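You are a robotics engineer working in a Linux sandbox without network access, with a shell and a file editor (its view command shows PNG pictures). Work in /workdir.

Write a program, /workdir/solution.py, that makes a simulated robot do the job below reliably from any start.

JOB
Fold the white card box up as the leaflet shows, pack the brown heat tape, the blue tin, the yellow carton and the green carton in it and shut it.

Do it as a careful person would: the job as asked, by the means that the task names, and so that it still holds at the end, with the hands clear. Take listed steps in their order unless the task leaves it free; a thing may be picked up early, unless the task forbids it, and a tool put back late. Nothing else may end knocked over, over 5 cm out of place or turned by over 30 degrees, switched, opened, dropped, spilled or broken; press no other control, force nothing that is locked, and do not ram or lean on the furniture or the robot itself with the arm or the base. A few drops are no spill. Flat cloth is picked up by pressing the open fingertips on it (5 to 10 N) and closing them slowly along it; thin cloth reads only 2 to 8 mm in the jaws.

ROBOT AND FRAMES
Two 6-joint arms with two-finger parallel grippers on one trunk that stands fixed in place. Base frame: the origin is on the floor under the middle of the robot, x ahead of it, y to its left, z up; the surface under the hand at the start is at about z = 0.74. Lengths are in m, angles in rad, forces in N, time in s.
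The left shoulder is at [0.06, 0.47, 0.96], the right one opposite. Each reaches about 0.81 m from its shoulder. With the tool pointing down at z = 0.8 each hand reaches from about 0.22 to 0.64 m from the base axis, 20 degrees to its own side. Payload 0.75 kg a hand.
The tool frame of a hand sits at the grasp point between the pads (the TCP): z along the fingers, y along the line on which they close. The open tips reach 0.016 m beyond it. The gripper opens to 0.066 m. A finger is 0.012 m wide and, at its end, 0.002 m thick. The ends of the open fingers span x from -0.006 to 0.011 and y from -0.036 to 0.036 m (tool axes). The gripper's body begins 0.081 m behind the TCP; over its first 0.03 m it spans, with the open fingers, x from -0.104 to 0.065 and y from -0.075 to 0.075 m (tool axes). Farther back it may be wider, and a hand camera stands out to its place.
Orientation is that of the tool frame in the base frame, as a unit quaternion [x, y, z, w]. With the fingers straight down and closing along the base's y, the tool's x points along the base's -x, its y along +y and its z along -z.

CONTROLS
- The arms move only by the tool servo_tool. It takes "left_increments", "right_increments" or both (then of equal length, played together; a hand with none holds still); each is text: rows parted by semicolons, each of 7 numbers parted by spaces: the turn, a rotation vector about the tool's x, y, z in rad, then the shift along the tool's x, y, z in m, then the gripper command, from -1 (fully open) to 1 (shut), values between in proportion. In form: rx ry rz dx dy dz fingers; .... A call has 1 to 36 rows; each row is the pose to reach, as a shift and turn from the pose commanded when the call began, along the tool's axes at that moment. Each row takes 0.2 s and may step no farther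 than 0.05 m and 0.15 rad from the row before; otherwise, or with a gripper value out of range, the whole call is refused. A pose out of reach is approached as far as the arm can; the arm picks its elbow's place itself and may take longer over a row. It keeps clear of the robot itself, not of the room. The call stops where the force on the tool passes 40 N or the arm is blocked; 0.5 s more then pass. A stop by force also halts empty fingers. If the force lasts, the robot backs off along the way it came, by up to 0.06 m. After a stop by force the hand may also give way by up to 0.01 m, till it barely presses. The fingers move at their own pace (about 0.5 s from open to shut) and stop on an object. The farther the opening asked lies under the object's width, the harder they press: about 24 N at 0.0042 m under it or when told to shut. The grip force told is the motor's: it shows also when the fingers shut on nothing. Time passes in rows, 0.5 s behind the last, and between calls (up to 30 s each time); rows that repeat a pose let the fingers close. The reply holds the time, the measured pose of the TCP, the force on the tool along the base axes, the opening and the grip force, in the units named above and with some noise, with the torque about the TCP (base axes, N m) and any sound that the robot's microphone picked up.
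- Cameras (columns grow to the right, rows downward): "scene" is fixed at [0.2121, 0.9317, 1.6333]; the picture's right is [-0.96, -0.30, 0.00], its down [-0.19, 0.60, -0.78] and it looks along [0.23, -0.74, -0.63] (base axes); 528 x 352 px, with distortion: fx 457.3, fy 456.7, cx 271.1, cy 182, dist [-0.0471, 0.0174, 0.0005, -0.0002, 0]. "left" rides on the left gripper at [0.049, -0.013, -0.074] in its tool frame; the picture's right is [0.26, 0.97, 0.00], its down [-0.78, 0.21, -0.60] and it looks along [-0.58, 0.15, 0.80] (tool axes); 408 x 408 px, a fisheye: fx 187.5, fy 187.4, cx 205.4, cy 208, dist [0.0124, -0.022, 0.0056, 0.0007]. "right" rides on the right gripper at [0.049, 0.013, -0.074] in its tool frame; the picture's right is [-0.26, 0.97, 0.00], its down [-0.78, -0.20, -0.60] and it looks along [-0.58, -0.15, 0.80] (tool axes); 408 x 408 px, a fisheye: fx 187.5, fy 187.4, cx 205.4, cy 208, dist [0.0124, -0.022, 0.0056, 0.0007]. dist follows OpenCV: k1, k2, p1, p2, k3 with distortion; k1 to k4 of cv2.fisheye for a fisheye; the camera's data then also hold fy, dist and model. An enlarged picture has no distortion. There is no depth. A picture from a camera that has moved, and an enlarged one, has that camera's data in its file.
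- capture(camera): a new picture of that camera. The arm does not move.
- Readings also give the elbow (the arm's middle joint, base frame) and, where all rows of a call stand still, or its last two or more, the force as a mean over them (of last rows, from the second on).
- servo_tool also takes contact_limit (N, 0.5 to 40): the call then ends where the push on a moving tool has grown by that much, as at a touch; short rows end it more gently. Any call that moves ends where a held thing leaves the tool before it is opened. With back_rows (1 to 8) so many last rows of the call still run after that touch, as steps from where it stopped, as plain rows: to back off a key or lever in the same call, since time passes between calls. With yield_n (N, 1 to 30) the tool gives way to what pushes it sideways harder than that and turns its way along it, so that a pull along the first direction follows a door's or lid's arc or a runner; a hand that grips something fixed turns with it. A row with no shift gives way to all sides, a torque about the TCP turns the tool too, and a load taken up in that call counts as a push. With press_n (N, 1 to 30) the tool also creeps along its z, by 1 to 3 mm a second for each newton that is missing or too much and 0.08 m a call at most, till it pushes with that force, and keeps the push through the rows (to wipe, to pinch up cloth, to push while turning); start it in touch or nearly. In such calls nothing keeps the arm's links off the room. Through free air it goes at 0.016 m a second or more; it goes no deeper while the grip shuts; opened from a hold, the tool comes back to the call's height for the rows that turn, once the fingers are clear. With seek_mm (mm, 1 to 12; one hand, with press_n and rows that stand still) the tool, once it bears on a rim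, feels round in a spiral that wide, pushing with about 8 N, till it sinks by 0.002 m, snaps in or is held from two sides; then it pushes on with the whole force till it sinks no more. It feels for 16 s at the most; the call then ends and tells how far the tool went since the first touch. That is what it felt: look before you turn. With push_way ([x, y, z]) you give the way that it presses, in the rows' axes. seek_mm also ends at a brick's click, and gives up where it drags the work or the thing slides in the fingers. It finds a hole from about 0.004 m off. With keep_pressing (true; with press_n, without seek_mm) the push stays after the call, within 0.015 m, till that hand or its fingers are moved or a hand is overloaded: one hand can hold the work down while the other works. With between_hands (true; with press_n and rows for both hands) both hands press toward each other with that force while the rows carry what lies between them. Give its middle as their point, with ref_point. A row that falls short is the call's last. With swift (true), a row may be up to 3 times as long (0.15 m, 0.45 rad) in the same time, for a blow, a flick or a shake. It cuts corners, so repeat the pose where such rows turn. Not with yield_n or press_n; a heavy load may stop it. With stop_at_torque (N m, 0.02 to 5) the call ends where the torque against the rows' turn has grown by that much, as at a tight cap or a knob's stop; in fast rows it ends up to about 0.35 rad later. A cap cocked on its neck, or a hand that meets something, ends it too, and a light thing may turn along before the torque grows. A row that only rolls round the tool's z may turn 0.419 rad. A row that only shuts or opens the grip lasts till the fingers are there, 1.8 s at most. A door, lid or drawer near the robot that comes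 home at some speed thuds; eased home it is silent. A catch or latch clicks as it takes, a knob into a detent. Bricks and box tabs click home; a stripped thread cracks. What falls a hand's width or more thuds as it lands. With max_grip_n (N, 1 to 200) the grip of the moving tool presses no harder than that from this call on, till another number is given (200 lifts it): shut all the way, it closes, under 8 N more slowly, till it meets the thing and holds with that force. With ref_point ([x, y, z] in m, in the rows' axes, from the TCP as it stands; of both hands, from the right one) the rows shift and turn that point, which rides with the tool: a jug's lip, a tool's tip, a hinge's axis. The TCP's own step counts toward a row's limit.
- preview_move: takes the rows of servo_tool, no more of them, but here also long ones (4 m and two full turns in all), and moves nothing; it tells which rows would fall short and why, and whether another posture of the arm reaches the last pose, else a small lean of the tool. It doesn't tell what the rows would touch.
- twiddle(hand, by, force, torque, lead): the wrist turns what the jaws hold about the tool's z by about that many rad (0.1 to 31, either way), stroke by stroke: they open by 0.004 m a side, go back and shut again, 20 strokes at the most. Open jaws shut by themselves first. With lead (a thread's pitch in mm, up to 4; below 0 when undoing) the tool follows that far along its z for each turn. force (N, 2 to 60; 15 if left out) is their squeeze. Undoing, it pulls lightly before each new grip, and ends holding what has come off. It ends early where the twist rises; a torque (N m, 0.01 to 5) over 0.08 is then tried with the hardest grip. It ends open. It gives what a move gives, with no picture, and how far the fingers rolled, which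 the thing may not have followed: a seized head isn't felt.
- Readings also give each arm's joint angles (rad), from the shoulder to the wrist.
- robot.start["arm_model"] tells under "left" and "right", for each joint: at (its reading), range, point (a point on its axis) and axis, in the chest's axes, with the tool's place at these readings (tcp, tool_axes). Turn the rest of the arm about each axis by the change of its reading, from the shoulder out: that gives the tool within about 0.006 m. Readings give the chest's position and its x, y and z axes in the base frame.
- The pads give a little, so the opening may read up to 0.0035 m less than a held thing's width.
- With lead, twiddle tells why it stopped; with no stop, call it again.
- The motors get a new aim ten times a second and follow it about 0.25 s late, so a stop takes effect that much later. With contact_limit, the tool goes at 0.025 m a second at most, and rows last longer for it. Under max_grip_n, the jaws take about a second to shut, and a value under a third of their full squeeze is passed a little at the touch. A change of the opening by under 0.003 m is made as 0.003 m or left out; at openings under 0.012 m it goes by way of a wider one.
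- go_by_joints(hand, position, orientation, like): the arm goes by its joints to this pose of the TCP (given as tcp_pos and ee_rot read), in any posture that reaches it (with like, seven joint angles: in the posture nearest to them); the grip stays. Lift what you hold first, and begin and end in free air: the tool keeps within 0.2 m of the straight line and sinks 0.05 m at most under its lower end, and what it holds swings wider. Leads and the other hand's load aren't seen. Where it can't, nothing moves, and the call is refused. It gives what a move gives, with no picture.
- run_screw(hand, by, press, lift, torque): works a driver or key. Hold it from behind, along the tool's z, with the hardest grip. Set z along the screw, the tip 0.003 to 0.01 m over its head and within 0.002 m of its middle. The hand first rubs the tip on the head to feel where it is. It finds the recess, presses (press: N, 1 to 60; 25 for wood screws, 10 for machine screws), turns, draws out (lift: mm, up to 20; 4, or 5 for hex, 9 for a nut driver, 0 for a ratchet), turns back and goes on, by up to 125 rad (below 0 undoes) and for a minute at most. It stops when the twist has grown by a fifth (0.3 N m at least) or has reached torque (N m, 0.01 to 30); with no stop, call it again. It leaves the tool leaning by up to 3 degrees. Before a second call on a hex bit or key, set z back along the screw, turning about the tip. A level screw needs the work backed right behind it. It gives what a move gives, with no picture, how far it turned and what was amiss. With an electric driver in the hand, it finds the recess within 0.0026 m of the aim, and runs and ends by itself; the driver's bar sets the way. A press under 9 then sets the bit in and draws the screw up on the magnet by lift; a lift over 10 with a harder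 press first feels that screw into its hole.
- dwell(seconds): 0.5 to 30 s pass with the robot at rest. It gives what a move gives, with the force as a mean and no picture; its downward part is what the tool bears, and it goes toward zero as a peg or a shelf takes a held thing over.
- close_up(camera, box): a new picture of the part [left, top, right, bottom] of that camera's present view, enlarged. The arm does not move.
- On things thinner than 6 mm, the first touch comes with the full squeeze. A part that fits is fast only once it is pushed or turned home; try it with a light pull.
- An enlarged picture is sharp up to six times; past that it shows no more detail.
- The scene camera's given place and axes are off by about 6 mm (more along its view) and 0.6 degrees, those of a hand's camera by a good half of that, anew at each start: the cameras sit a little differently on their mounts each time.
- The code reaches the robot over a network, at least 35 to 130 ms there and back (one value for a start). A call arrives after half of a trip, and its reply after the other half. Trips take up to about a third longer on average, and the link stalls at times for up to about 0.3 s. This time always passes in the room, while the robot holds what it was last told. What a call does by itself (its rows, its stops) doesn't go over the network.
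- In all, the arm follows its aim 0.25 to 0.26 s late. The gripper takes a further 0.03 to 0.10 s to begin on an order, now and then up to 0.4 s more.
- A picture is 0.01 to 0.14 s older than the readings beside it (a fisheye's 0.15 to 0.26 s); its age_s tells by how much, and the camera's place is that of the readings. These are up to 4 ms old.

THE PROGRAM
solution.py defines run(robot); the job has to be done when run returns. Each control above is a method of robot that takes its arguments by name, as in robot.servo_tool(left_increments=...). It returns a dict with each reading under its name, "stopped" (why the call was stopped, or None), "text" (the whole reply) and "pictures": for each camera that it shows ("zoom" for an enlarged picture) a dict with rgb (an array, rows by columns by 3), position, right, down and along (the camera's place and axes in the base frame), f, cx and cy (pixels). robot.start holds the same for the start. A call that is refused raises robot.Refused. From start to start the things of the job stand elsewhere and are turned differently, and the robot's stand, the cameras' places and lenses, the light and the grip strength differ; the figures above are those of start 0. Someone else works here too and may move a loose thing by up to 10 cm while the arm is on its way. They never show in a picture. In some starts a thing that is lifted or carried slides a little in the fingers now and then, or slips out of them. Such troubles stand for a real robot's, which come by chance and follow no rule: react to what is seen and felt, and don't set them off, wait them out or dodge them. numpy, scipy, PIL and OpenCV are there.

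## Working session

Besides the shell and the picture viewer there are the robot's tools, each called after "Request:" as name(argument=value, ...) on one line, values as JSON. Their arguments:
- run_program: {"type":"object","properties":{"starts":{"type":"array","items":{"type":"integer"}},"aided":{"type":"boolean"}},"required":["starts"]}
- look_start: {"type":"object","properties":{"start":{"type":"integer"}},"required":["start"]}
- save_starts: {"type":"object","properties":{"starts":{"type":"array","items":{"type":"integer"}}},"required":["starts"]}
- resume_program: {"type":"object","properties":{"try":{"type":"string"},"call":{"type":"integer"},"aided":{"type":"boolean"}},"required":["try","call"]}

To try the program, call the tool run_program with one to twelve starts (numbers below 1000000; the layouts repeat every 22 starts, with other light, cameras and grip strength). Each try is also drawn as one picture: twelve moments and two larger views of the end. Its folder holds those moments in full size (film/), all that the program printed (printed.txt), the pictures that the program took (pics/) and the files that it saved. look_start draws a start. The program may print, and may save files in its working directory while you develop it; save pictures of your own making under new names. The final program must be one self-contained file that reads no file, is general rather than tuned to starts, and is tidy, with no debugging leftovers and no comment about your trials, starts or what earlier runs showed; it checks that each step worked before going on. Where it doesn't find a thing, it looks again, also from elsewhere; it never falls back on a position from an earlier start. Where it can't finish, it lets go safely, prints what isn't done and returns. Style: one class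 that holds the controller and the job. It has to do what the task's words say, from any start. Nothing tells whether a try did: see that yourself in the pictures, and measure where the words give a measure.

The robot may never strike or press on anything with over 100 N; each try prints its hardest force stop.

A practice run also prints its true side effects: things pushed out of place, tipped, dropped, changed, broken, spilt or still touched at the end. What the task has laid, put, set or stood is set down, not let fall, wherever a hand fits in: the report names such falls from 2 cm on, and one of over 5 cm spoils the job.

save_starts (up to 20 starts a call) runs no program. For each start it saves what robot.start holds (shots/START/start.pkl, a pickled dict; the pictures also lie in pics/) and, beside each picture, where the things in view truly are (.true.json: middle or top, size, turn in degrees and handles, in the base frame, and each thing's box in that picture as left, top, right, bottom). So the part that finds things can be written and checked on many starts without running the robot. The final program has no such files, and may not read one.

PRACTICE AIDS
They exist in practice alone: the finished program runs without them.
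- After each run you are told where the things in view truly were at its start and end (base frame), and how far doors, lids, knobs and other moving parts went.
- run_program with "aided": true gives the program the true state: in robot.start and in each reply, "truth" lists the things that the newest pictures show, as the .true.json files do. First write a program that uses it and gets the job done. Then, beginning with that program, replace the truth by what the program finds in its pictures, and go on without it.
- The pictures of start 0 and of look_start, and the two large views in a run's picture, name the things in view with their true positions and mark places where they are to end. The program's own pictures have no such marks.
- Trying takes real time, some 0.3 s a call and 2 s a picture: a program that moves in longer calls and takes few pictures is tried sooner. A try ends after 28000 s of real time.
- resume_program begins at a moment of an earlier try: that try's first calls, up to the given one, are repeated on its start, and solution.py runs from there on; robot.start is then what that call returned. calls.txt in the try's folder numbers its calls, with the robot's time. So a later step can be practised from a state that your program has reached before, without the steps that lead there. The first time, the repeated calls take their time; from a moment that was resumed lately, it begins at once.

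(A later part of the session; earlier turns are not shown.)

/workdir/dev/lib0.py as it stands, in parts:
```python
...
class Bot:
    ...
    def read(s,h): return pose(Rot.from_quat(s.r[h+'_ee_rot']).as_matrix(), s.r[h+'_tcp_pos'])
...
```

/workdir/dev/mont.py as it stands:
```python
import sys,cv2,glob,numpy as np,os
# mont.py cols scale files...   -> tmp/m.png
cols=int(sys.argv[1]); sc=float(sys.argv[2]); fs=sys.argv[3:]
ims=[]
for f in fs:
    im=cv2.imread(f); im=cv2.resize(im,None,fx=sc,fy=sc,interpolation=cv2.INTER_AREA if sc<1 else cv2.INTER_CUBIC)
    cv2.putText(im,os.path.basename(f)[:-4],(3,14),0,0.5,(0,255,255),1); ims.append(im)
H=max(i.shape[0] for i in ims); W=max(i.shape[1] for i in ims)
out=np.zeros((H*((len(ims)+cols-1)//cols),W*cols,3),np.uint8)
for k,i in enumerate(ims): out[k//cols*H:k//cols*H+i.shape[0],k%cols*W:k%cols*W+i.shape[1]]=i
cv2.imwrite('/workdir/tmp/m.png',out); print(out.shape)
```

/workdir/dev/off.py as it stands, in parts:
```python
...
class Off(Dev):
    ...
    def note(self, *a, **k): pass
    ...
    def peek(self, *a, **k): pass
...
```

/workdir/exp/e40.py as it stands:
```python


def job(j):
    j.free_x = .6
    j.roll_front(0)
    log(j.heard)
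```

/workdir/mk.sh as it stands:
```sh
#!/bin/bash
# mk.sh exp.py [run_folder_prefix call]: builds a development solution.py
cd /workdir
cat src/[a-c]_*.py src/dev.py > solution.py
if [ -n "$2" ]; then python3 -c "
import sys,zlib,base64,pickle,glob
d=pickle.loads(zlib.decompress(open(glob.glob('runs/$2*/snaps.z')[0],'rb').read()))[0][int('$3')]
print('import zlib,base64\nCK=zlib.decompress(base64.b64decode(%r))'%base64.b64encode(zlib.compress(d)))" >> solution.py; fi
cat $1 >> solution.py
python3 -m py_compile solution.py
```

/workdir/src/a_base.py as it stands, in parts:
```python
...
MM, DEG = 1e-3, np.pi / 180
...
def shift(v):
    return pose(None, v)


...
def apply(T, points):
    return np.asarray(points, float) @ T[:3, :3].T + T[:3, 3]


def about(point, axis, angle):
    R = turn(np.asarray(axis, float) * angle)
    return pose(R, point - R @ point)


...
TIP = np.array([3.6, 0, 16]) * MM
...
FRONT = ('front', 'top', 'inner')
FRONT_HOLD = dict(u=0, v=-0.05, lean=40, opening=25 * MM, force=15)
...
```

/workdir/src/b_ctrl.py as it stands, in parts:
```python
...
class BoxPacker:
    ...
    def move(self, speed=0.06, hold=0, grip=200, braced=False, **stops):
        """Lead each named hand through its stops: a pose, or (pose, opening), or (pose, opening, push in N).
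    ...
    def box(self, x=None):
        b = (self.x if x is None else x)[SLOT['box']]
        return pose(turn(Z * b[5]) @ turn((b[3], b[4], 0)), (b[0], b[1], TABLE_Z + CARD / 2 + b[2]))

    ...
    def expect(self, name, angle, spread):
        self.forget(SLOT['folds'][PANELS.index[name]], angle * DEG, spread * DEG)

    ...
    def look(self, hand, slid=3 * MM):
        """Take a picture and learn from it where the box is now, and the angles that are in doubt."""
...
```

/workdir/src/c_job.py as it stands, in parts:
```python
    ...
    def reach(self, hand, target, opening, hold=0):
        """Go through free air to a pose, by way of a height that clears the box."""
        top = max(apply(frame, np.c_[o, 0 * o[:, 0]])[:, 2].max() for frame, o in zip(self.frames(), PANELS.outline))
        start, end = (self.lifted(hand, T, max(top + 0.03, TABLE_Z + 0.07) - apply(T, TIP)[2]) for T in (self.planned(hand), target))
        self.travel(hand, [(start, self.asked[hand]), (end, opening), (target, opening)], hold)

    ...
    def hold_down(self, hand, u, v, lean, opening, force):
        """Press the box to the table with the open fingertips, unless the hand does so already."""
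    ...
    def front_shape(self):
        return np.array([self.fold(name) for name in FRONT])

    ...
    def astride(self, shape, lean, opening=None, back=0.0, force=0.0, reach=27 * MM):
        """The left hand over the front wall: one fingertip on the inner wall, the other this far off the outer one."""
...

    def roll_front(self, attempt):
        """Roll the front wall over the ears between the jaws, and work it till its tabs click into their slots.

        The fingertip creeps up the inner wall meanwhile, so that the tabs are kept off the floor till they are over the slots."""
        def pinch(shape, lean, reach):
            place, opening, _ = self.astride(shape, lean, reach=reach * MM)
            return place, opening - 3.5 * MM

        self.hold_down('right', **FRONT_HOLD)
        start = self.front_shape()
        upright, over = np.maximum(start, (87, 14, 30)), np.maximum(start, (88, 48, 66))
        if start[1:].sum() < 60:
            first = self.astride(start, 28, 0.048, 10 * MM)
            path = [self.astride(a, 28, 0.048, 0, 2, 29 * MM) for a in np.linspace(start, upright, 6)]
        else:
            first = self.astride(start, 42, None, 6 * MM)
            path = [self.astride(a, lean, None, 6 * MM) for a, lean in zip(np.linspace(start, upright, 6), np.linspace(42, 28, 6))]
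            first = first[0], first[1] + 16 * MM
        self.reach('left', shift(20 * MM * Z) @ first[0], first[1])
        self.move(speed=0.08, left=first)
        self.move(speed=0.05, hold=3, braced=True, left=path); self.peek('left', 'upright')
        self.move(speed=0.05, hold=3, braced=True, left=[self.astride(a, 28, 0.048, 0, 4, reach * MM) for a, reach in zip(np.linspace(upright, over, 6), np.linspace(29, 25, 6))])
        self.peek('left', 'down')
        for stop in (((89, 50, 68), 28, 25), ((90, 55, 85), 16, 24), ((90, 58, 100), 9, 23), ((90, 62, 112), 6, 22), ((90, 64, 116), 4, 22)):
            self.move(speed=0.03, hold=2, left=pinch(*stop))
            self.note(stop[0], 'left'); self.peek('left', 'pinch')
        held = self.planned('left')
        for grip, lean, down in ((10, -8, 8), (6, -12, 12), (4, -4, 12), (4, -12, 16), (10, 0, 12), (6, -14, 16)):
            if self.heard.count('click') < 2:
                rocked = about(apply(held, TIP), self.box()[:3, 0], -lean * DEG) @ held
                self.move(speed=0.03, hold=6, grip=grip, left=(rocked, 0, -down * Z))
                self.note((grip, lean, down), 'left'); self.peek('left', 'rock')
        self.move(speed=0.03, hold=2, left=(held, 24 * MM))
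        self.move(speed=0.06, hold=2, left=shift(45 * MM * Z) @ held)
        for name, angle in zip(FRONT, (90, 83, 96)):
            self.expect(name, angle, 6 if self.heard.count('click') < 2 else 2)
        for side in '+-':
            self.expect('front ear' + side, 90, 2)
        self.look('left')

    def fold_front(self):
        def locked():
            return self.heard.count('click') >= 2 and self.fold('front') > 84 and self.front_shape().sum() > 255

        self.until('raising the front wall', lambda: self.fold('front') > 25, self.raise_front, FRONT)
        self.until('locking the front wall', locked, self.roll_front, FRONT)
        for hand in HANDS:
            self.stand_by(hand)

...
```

View /workdir/tmp/m.png

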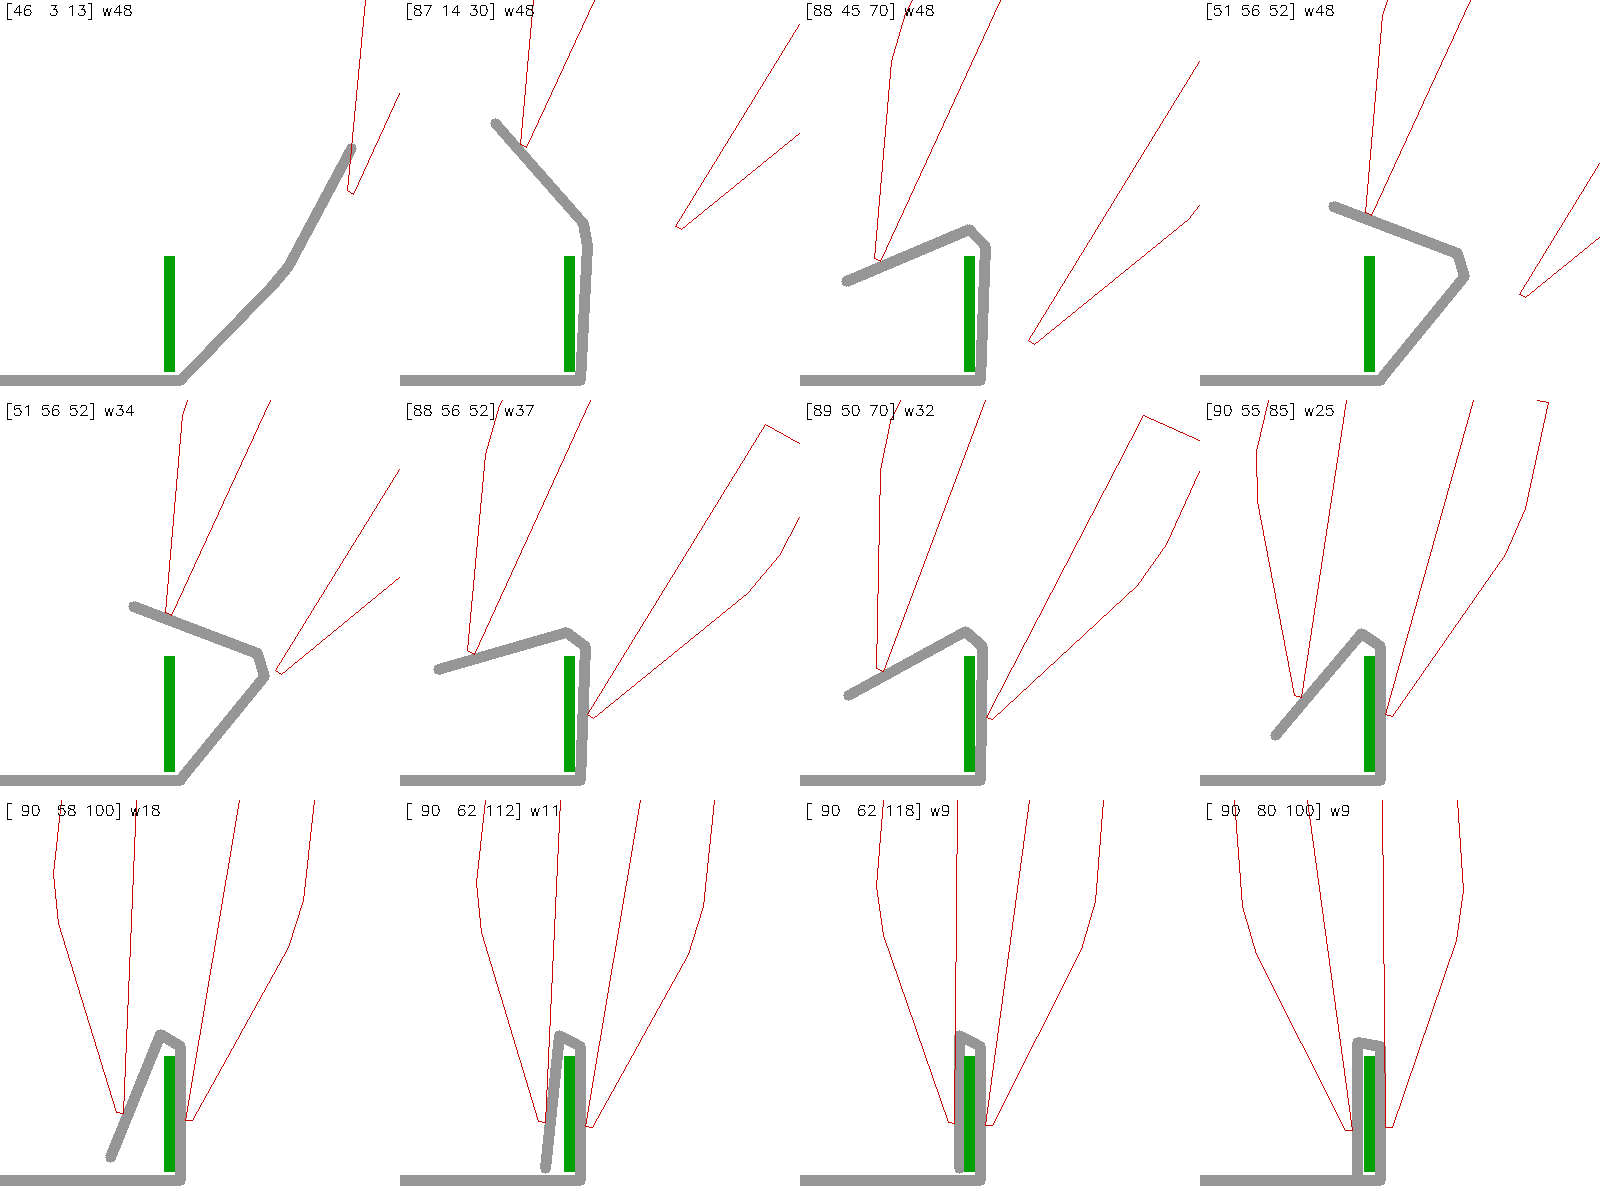

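```bash
cd /workdir && ls runs | tail -25 && for r in 046 047 048; do echo == $r; cat runs/${r}*/printed.txt | cut -c1-260 | tail -40; done; ls exp
```

```text
044_start7
045_start7
046_start7
047_start7
048_start7
049_start7
050_start7
051_start7
052_start7
053_start7
054_start7
055_start7
056_start7
057_start7
058_start7
059_start7
060_start7
061_start7
062_start0
062_start1
062_start13
062_start18
062_start4
062_start8
063_start7
== 046
   #76 settled l w 50.5/0N miss [ 3.6  2.4 -1.7] F [-0.6  1.5 11.7]
#77 over 388 52 -4 | side- 153 | front ear- -55 | back ear- -55
#79 rest 386 51 -4 fit 0.80 | side- 90 | front ear- -27 | back ear- -27
   #91 settled l w 50.5/0N miss [-1.8 -0.6 -0.6] F [ 5.8  0.8 14.4]
#92 over 386 51 -4 | side+ 149 | front ear+ -37 | back ear+ -37
#94 rest 388 52 -4 fit 0.86 | side+ 88 | front ear+ -16 | back ear+ -16
#104 over 388 52 -4 | side+ 81 | back ear+ 159
#106 rest 388 52 -4 fit 0.78 | back ear+ 84 | back ear- ~-29
#109 over 388 52 -4 | side- 86 | back ear- 163
#111 rest 388 51 -4 fit 0.75 | side- 82 | back ear- 86
#120 over 388 51 -4 | side+ 78 | front ear+ 160
#122 rest 388 52 -4 fit 0.73 | front ear+ 84
#125 over 388 52 -4 | front ear- 165
#127 rest 387 52 -4 fit 0.74 | front ear- 87
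#130 pushed 387 52 -4 | side- 92
#132 squared 387 51 -4 fit 0.79 | side- 91
#135 pushed 387 51 -4 (T 386 51 -3 tilt 1) | side+ 92
#137 squared 386 51 -4 fit 0.62 | side+ 88
CHECKPOINT ears call 139
#147 levered 385 46 -4 fit 0.80 | top 2 | inner 10
#154 over 385 46 -4 | front 91 | top 14 | inner 24 | side+ 86 | front ear+ 90 | front ear- 90
#156 rest 385 45 -4 fit 0.67 | front 46 | top 4 | inner 12 | front ear+ 84 | front ear- 87
CHECKPOINT raised call 156
   #158 down l w 49.5/2N miss [-3.6  1.6 -3.0] F [ 0.1 -4.8  6.3]
#159 down 385 45 -4 | front 85 | top 84 | inner 30 | front ear+ 89 | front ear- 89
   #160 (89, 65, 55) l w 32.9(35.4)/1N miss [-3.5  1.6 -2.4] F [-6.5  5.9  6.8]
#161 pinch 385 45 -4 | front 89 | top 90 | side+ 89 | front ear+ 92
   resumed stopped in row 6 (
   #163 (90, 75, 62) l w 26.1(29.1)/3N miss [-3.1  1.9 -0.8] F [-4.2  5.0  8.6]
#164 pinch 385 45 -4 | top 98 | inner 40 | front ear+ 89
   #165 (90, 82, 70) l w 19.6(22.4)/4N miss [-2.9  1.4 -0.6] F [-7.9  6.3  7.2]
#166 pinch 385 45 -4 | inner 57
   #167 (90, 87, 81) l w 18.1(15.1)/24N miss [-2.9 -1.9  1.7] F [-8.7  7.5  9.4]
#168 pinch 385 45 -4 | inner 59
   #169 (90, 90, 90) l w 18.1(9.5)/25N miss [-2.8 -4.6  3.1] F [-5.3  5.1 10.0]
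#170 pinch 385 45 -4
CHECKPOINT end call 170
== 047
   resumed stopped in row 4 (
   #166 (90, 90, 50) l w 24.3(28.1)/5N miss [-1.2  1.6 -0.2] F [-0.2  1.6  4.2]
#167 pinch 385 45 -4 | front 88 | inner 48
   resumed stopped in row 6 (
   #169 (90, 90, 60) l w 18.6(23.8)/28N miss [-0.6  1.8  1.6] F [-5.6  7.9  3.5]
#170 pinch 385 45 -4 (T 387 45 -4 tilt 1) | top 94 | inner 64
   #171 (90, 80, 80) l w 17.8(19.2)/13N miss [-0.7 -0.2  2.6] F [ 7.8 -8.1 -4.3]
#172 pinch 385 45 -4
   #173 (90, 74, 96) l w 13.9(14.3)/19N miss [-0.6 -0.7  4.8] F [ 6.4 -6.5 -0.8]
#174 pinch 385 45 -4 | top 80 | inner 86
   #175 (90, 72, 108) l w 11.2(10.6)/20N miss [-0.3 -1.5  5.8] F [ 3.4 -5.3 -1.8]
#176 pinch 385 45 -4 | top 72 | inner 101
   #177 (90, 90, 90) l w 8.5(9.5)/25N miss [-0.1 -1.2  5.5] F [-7.6  7.4 13.5]
#178 pinch 385 45 -4 | front 91 | top 69 | inner 111
   #178 holder r w 24.8/0N miss [-0.8 -1.1 -1.3] F [ 0.3  3.6 20.3]
CHECKPOINT end call 178
== 048
   #179 (12, 0, 6) l w 8.5/24N miss [ 0.1 -1.2  5.6] F [-5.5  5.7 14.4]
#180 pinch 385 45 -4
   #181 (6, 0, 8) l w 8.5/25N miss [ 0.1 -1.2  5.6] F [-2.5  3.5 17.1]
#182 pinch 385 45 -4
  #183 heard: click, click
   #183 (6, -4, 12) l w 10.0/6N miss [-0.8 -1.0 -3.7] F [-0.7  0.7 10.3]
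#184 pinch 385 45 -4 | top 81 | inner 100
   #185 (4, 0, 12) l w 9.5/4N miss [-1.3 -0.9 -4.2] F [ 10.9 -11.9  -0.8]
#186 pinch 385 45 -4
   #187 (4, -4, 16) l w 10.3/4N miss [-3.1 -0.7 -8.4] F [-2.0  2.1  9.6]
#188 pinch 385 45 -4
   #189 open l w 13.3/0N miss [-0.5 -0.1  1.4] F [ 8.0 -9.0 -5.3]
#190 open 385 45 -4 | inner 98
CHECKPOINT end call 190
all.py
e1.py
e10.py
e11.py
e12.py
e13.py
e14.py
e15.py
e16.py
e17.py
e18.py
e19.py
e2.py
e20.py
e21.py
e22.py
e23.py
e24.py
e25.py
e26.py
e27.py
e28.py
e29.py
e3.py
e30.py
e31.py
e32.py
e33.py
e34.py
e35.py
e36.py
e37.py
e4.py
e40.py
e5.py
e6.py
e7.py
e8.py
e9.py
p0.py
```

```bash
cd /workdir && for e in e23 e24 e25 e26; do echo "== $e"; cat exp/$e.py | cut -c1-220 | head -60; done
```

```text
== e23
def further(self, name, u, lean, angle=149, torque=.17):
    hand='left'; width=37*MM
    crease = self.crease(name, along=.045, lean=lean)
    self.reach(hand, self.footed(crease, -10, 50 * MM, crease.outer, 25 * MM, 60 * MM), .05)
    self.hold_down('right', u=u, v=-.045, lean=36, force=17, opening=.05)
    for k in range(3):
        a0 = self.fold(name) / DEG
        stop = self.swing(hand, crease, np.array([width]), np.linspace(a0, angle, 8)[:, None], torque * (100/(angle-a0))**.5)
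        self.settle(hand, within=1.5 * MM)
        self.take(self.robot.dwell(seconds=3))
        self.note('settled', hand); self.check(hand, 'over', fit=False)
        self.trim[hand] *= 0
        clear = stop([86], 8 * MM, 0)[0]
        self.move(speed=0.06, hold=2, braced=True, **{hand: [stop([a], 0, 0.3) for a in np.linspace(angle, 86, 5)] + [clear, shift(20 * MM * Z) @ clear]})
        self.check(hand, 'rest')
        if self.fold(name) > 87.5 * DEG: break
        angle += 4
    self.let_go('right'); self.stand_by('right')
def ears(j):
    j.notes = False
    for hand, end, v in (('right', 'back', .092), ('left', 'front', -.092)):
        j.stand_by(hand)
        j.hold_down(OTHER[hand], 0, v, lean=26, force=14, opening=.06)
        for s in '+-':
            j.fold_ear(hand, end + ' ear' + s)
        if hand == 'left':
            for s in '-+': j.square_side(hand, 'side' + s, lean=18 if s == '+' else 10)
        j.let_go(OTHER[hand])
    j.save('ears')
def roll(j):
    start = [j.fold(n) / DEG for n in ('front', 'top', 'inner')]
    first = j.astride(start, 28, .048, 10 * MM)
    j.move(speed=0.08, left=[(shift(20 * MM * Z) @ first[0], first[1]), first])
    path = [j.astride(a, 28, .048, 0, 2) for a in np.linspace(start, (87, 14, 30), 6)]
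    path += [j.astride(a, 28, .048, 0, 5) for a in np.linspace((87, 14, 30), (88, 62, 52), 6)[1:]]
    j.move(speed=0.05, hold=1, braced=True, left=path)
    j.note('down', 'left'); j.check('left', 'down', fit=False)
    for a, lean in (((89, 65, 55), 28), ((90, 75, 62), 20), ((90, 82, 70), 12), ((90, 87, 81), 5), ((90, 90, 90), 0)):
        T, w, f = j.astride(a, lean)
        j.move(speed=0.03, hold=2, left=[(T, w - 3 * MM, -4 * Z)])
        j.note(a, 'left', w); j.check('left', 'pinch', fit=False)
def job(j):
    j.stand_by('right')
    further(j, 'side-', .015, 14); further(j, 'side+', -.015, 22)
    ears(j)
    j.stand_by('right')
    j.raise_front(); j.save('raised'); j.notes = True
    roll(j)
== e24
def job(j):
    for a, lean in (((90, 90, 50), 8), ((90, 90, 60), -2), ((90, 80, 80), 2), ((90, 74, 96), 6), ((90, 72, 108), 8)):
        T, w, f = j.astride(a, lean, reach=29*MM)
        j.move(speed=0.03, hold=2, left=[(T, w - 4 * MM, -1 * Z)])
        j.note(a, 'left', w); j.check('left', 'pinch', fit=False)
    for a, lean in (((90, 90, 90), -3),):
        T, w, f = j.astride(a, lean, reach=29*MM)
        j.move(speed=0.03, hold=2, left=[(T, w - 4 * MM, -5 * Z)])
        j.note(a, 'left', w); j.check('left', 'pinch', fit=False)
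    j.note('holder', 'right')
== e25
def job(j):
    T = j.planned('left'); c = apply(T, TIP); ax = j.box()[:3, 0]
    for grip, lean, f in ((12, 0, 6), (6, 0, 8), (6, -4, 12), (4, 0, 12), (4, -4, 16)):
        j.move(speed=0.03, hold=6, grip=grip, left=[(about(c, ax, -lean * DEG) @ T, 0, -f * Z)])
        j.note((grip, lean, f), 'left'); j.check('left', 'pinch', fit=False)
    j.move(speed=0.03, hold=3, left=[(T, 13*MM, 0 * Z)])
    j.note('open', 'left'); j.check('left', 'open', fit=False)
== e26
def over(self, hand, name, width, angle, torque, hold, lever, **how):
    other = OTHER[hand]; self.working = [name]
    for _ in range(5):
        if self.fold(name) > 8 * DEG: break
        self.lever_up(hand, self.crease(name, **lever), width, max(self.fold(name) / DEG, 0), high=36)
        self.expect(name, 12, 8)
        self.check(hand, 'levered')
    crease = self.crease(name, **how)
    self.move(speed=0.1, **{hand: self.footed(crease, -10, 50 * MM, crease.outer, width + 6 * MM, 30 * MM)})
    self.hold_down(other, **hold)
    stop = self.swing(hand, crease, np.array([width]), np.linspace(self.fold(name) / DEG, angle, 13)[:, None], torque)
    self.note('swung', hand)
    self.check(hand, 'over', fit=False)
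    rest = 0.66 * (angle - 14)
    clear = stop([rest], 8 * MM, 0)[0]
    self.move(speed=0.06, hold=2, braced=True, **{hand: [stop([a], 0, 0.3) for a in np.linspace(angle, rest, 5)] + [clear, shift(30 * MM * Z) @ clear]})
    self.expect(name, rest, 8)
    self.check(hand, 'rest')
    self.let_go(other)
    self.stand_by(other)
def wing(j, s, angle=115):
    over(j, 'right', 'wing' + s, 29.3 * MM, angle, .12, hold=dict(u=.04 if s == '-' else -.04, v=-.15, lean=25, force=17, opening=.04), lever=dict(towards=-Y, along=.025, lean=8), towards=-Y, along=.03, lean=10)
def flap(j, angle=115):
    over(j, 'right', 'flap', 29.3 * MM, angle, .13, hold=dict(u=-.0, v=-.145, lean=32, force=20, opening=.025), lever=dict(towards=-X), towards=-X)
def seat(j):
    j.jaws(left=.022)
    j.move(speed=0.06, hold=2, left=shift(45 * MM * Z) @ j.planned('left')); j.check('left', 'free')
    R = j.crease('front', towards=-X); R = j.box()[:3,:3].T @ R.frame[:3,:3] @ R.upright
    j.move(speed=.05, left=[(j.at((0, .067, .05), R), 0)])
    j.move(speed=.02, hold=3, left=[j.at((0, .067, .041), R), (j.at((0, .067, .040), R), 0, -22 * Z)]); j.note('seat', 'left'); j.check('left', 'seat', fit=False)
    j.let_go('left'); j.check('left', 'seated'); j.let_go('right')
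def job(j):
    seat(j); j.stand_by('left'); j.save('tray'); j.notes=False
    flap(j); wing(j, '-'); wing(j, '+')
```

```bash
cd /workdir && python3 - <<'E'
import re
s=open('src/c_job.py').read()
a=s.index('    def roll_front(self, attempt):'); b=s.index('    def fold_front(self):')
new='''    def roll_front(self, attempt):
        """Roll the front wall over the ears between the jaws, and work it till its tabs click into their slots.

        The tabs land on the floor short of the slots: leaning the squeezed jaws outward lifts them across."""
        def pinch(shape, lean, squeeze=4):
            place, opening, _ = self.astride(shape, lean, reach=29 * MM)
            return place, opening - squeeze * MM

        self.hold_down('right', **FRONT_HOLD)
        start = self.front_shape()
        upright, over = np.maximum(start, (87, 14, 30)), np.maximum(start, (88, 78, 36))
        if start[1:].sum() < 60:
            first = self.astride(start, 28, 0.048, 10 * MM)
            path = [self.astride(a, 28, 0.048, 0, 2) for a in np.linspace(start, upright, 6)]
        else:
            first = self.astride(start, 42, None, 6 * MM)
            path = [self.astride(a, lean, None, 6 * MM) for a, lean in zip(np.linspace(start, upright, 6), np.linspace(42, 28, 6))]
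            first = first[0], first[1] + 16 * MM
        self.reach('left', shift(20 * MM * Z) @ first[0], first[1])
        self.move(speed=0.08, left=first)
        self.move(speed=0.05, hold=3, braced=True, left=path); self.peek('left', 'upright')
        self.move(speed=0.05, hold=1, braced=True, left=[self.astride(a, 28, 0.048, 0, 4) for a in np.linspace(upright, over, 6)])
        self.peek('left', 'down')
        self.move(speed=0.04, hold=1, left=[pinch((89, 84, 38), 22, 2), pinch((90, 90, 48), 8, 3)])
        self.note('pinch', 'left'); self.peek('left', 'pinch')
        for pry in range(4):
            if pry:
                self.move(speed=0.04, hold=2, left=(pinch((90, 92, 60), 0)[0], self.opening['left'] + 3 * MM))
            self.move(speed=0.03, hold=2, left=pinch((90, 92, 60), -4 - 2 * pry, 5))
            self.note('low', 'left'); self.peek('left', 'low')
            self.move(speed=0.03, hold=3, left=[pinch((90, 80, 80), 2, 6), pinch((90, 74, 96), 6, 6), pinch((90, 72, 108), 9 + pry, 8)])
            self.note('pried', 'left'); self.peek('left', 'pried')
            if self.opening['left'] < 12.5 * MM:
                break
        held = pinch((90, 80, 100), 0)[0]
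        for grip, lean, down in ((24, -4, 2), (6, -6, 10), (4, -4, 12), (4, -12, 16), (10, 0, 12), (6, -14, 16)):
            if self.heard.count('click') < 2:
                rocked = about(apply(held, TIP), self.box()[:3, 0], -lean * DEG) @ held
                self.move(speed=0.03, hold=6, grip=grip, left=(rocked, 0, -down * Z))
                self.note((grip, lean, down), 'left'); self.peek('left', 'rock')
        locked = self.heard.count('click') >= 2
        self.move(speed=0.03, hold=2, left=(held, 24 * MM if locked else 48 * MM))
        self.move(speed=0.06, hold=2, left=shift(45 * MM * Z) @ held)
        for name, angle in zip(FRONT, (90, 81, 99) if locked else (51, 57, 48)):
            self.expect(name, angle, 2 if locked else 10)
        for side in '+-':
            self.expect('front ear' + side, 90, 2)
        self.look('left')

'''
open('src/c_job.py','w').write(s[:a]+new+s[b:])
E
./mk.sh exp/e40.py 061 165
```

```text
(no output)
```

Request:
resume_program(try="061_start7", call=165, aided=true)

```text
start 7: the program ran to its end; ended at 379 s after 27 calls; force stops 0; side effects: spares box is still touched; picture: runs/064_start7/film.png
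truly, at the start (base frame, m): white card box middle [0.401, 0.051, 0.741], turned 175.0 degrees; brown heat tape middle [0.572, 0.182, 0.748], turned -19.0 degrees; white card box inside top [0.401, 0.05, 0.743], turned 175.0 degrees; blue tin middle [0.584, 0.081, 0.748], turned -91.0 degrees; yellow carton middle [0.565, -0.011, 0.748], turned -175.0 degrees; green carton middle [0.591, -0.101, 0.748], turned 74.0 degrees; white card box right lid wing middle [0.295, -0.119, 0.741], turned to 0.0 degrees (shut 90.0, open 0.0); white card box lid middle [0.386, -0.124, 0.741], turned to 0.0 degrees (shut 90.0, open 0.0); white card box lid flap middle [0.379, -0.205, 0.741], turned to 0.0 degrees (shut 90.0, open 0.0); white card box right back ear middle [0.293, -0.03, 0.741], turned to 0.0 degrees (shut 90.0, open 0.0); white card box back wall middle [0.393, -0.039, 0.741], turned to -0.0 degrees (shut 90.0, open 0.0); brass thumb nut middle [0.325, -0.313, 0.773], turned -90.0 degrees; white card box right front ear middle [0.309, 0.151, 0.741], turned to 0.0 degrees (shut 90.0, open 0.0); white card box left lid wing middle [0.476, -0.135, 0.741], turned to 0.0 degrees (shut 90.0, open 0.0); white card box wall top middle [0.411, 0.164, 0.741], turned to 0.0 degrees (shut 90.0, open 0.0); white card box front wall middle [0.409, 0.142, 0.741], turned to -0.0 degrees (shut 90.0, open 0.0)
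truly, at the end (base frame, m): white card box middle [0.388, 0.054, 0.741], turned -179.0 degrees; brown heat tape middle [0.572, 0.182, 0.748], turned -19.0 degrees; white card box inside top [0.388, 0.053, 0.743], turned -179.0 degrees; blue tin middle [0.584, 0.081, 0.748], turned -91.0 degrees; yellow carton middle [0.565, -0.011, 0.748], turned -175.0 degrees; green carton middle [0.591, -0.101, 0.748], turned 74.0 degrees; white card box wall top middle [0.387, 0.123, 0.78], turned to 75.6 degrees (shut 90.0, open 0.0); white card box back wall middle [0.389, -0.036, 0.741], turned to 0.3 degrees (shut 90.0, open 0.0); white card box inner wall middle [0.387, 0.119, 0.762], turned to 103.0 degrees (shut 90.0, open 0.0); white card box front wall middle [0.387, 0.126, 0.761], turned to 89.4 degrees (shut 90.0, open 0.0); white card box right back ear middle [0.329, -0.015, 0.761], turned to 89.5 degrees (shut 90.0, open 0.0); white card box left back ear middle [0.449, -0.014, 0.76], turned to 88.8 degrees (shut 90.0, open 0.0); white card box right front ear middle [0.329, 0.122, 0.761], turned to 89.5 degrees (shut 90.0, open 0.0); white card box right side middle [0.306, 0.053, 0.761], turned to 88.0 degrees (shut 90.0, open 0.0); white card box left side middle [0.47, 0.055, 0.761], turned to 89.6 degrees (shut 90.0, open 0.0); white card box lid middle [0.391, -0.122, 0.742], turned to -0.1 degrees (shut 90.0, open 0.0)
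truly, parts that move: white card box right lid wing turns from 90 (shut) to 0 (open) degrees: 0 at the start, 0 to 0 on the way, 0 at the end; white card box lid turns from 90 (shut) to 0 (open) degrees: 0 at the start, -0.1 to 0 on the way, -0.1 at the end; white card box lid flap turns from 90 (shut) to 0 (open) degrees: 0 at the start, 0 to 0 on the way, 0 at the end; white card box right back ear turns from 90 (shut) to 0 (open) degrees: 0 at the start, 0 to 89.5 on the way, 89.5 at the end; white card box back wall turns from 90 (shut) to 0 (open) degrees: -0 at the start, -0 to 0.3 on the way, 0.3 at the end; white card box right front ear turns from 90 (shut) to 0 (open) degrees: 0 at the start, 0 to 92.5 on the way, 89.5 at the end; white card box left lid wing turns from 90 (shut) to 0 (open) degrees: 0 at the start, 0 to 0 on the way, 0 at the end; white card box wall top turns from 90 (shut) to 0 (open) degrees: 0 at the start, 0 to 98.3 on the way, 75.6 at the end
```

```bash
cd /workdir && cat runs/064*/log.txt
```

```text
  #169 upright | front 91 | top 11 | inner 23 (T+6 +0)
  #171 down | front 86 | top 84 | inner 30 (T+6 +0)
   #172 pinch l w 26.0/3N miss [-1.0  0.2  2.2] F [-7  8  7]
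  #173 pinch | front 91 | top 98 | inner 36 | side- 90 | front ear+ 90 | front ear- 92 (T+6 +0)
   #174 low l w 19.6/10N miss [-0.6  0.4  2.5] F [-10  12   6]
  #175 low | inner 55 | front ear- 91 (T+6 +0)
   #176 pried l w 10.8/33N miss [-0.3 -1.5  7.8] F [ 2 -4  6]
  #177 pried | front 89 | top 72 | inner 101 | side- 89 | front ear- 89 (T+6 +0)
   #178 (24, -4, 2) l w 11.2/21N miss [ 0.3 -2.8  6.5] F [-9 11 13]
  #179 rock | front 91 | top 69 | inner 104 | front ear+ 92 | front ear- 92 (T+6 -1)
   #180 (6, -6, 10) l w 12.7/6N miss [-0.0 -2.2 -1.3] F [-1  3 11]
  #181 rock | front 89 | top 71 | front ear+ 90 | front ear- 90 (T+6 -1)
   #182 (4, -4, 12) l w 12.3/4N miss [-0.3 -2.4 -2.4] F [  8 -12   1]
  #183 rock (T+6 -1)
   #184 (4, -12, 16) l w 14.4/4N miss [-1.9 -1.0 -8.6] F [ 0  3 12]
  #185 rock | front 91 | top 69 | inner 108 (T+6 -1)
   #186 (10, 0, 12) l w 8.9/8N miss [-3.9 -0.5 -9.8] F [  9 -13   1]
  #187 rock | top 72 (T+6 +0)
   #188 (6, -14, 16) l w 13.5/7N miss [-4.3  1.5 -8.3] F [-5  7 16]
  #189 rock | top 74 | inner 106 (T+5 +0)
#192 roll_front l 383 55 0.5 fit 0.46/88 (T+5 -1 +1) | front 52/T89 | top 56/T76 | inner 47/T103

CHECKPOINT end call 192 t 378.5
```

```bash
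cd /workdir && python3 dev/mont.py 2 1 runs/063*/o197*.jpg runs/064*/o192*.jpg && grep -n "seat" runs/049*/printed.txt | cut -c1-200
```

```text
(816, 1632, 3)
2:   #195 seat l w 0.0/23N miss [-2.7  2.1 -1.8] F [-1.6  0.8 26.7]
3:#196 seat 386 43 -4 | inner 96
4:#199 seated 387 43 -4 fit 0.70 | top 83
```

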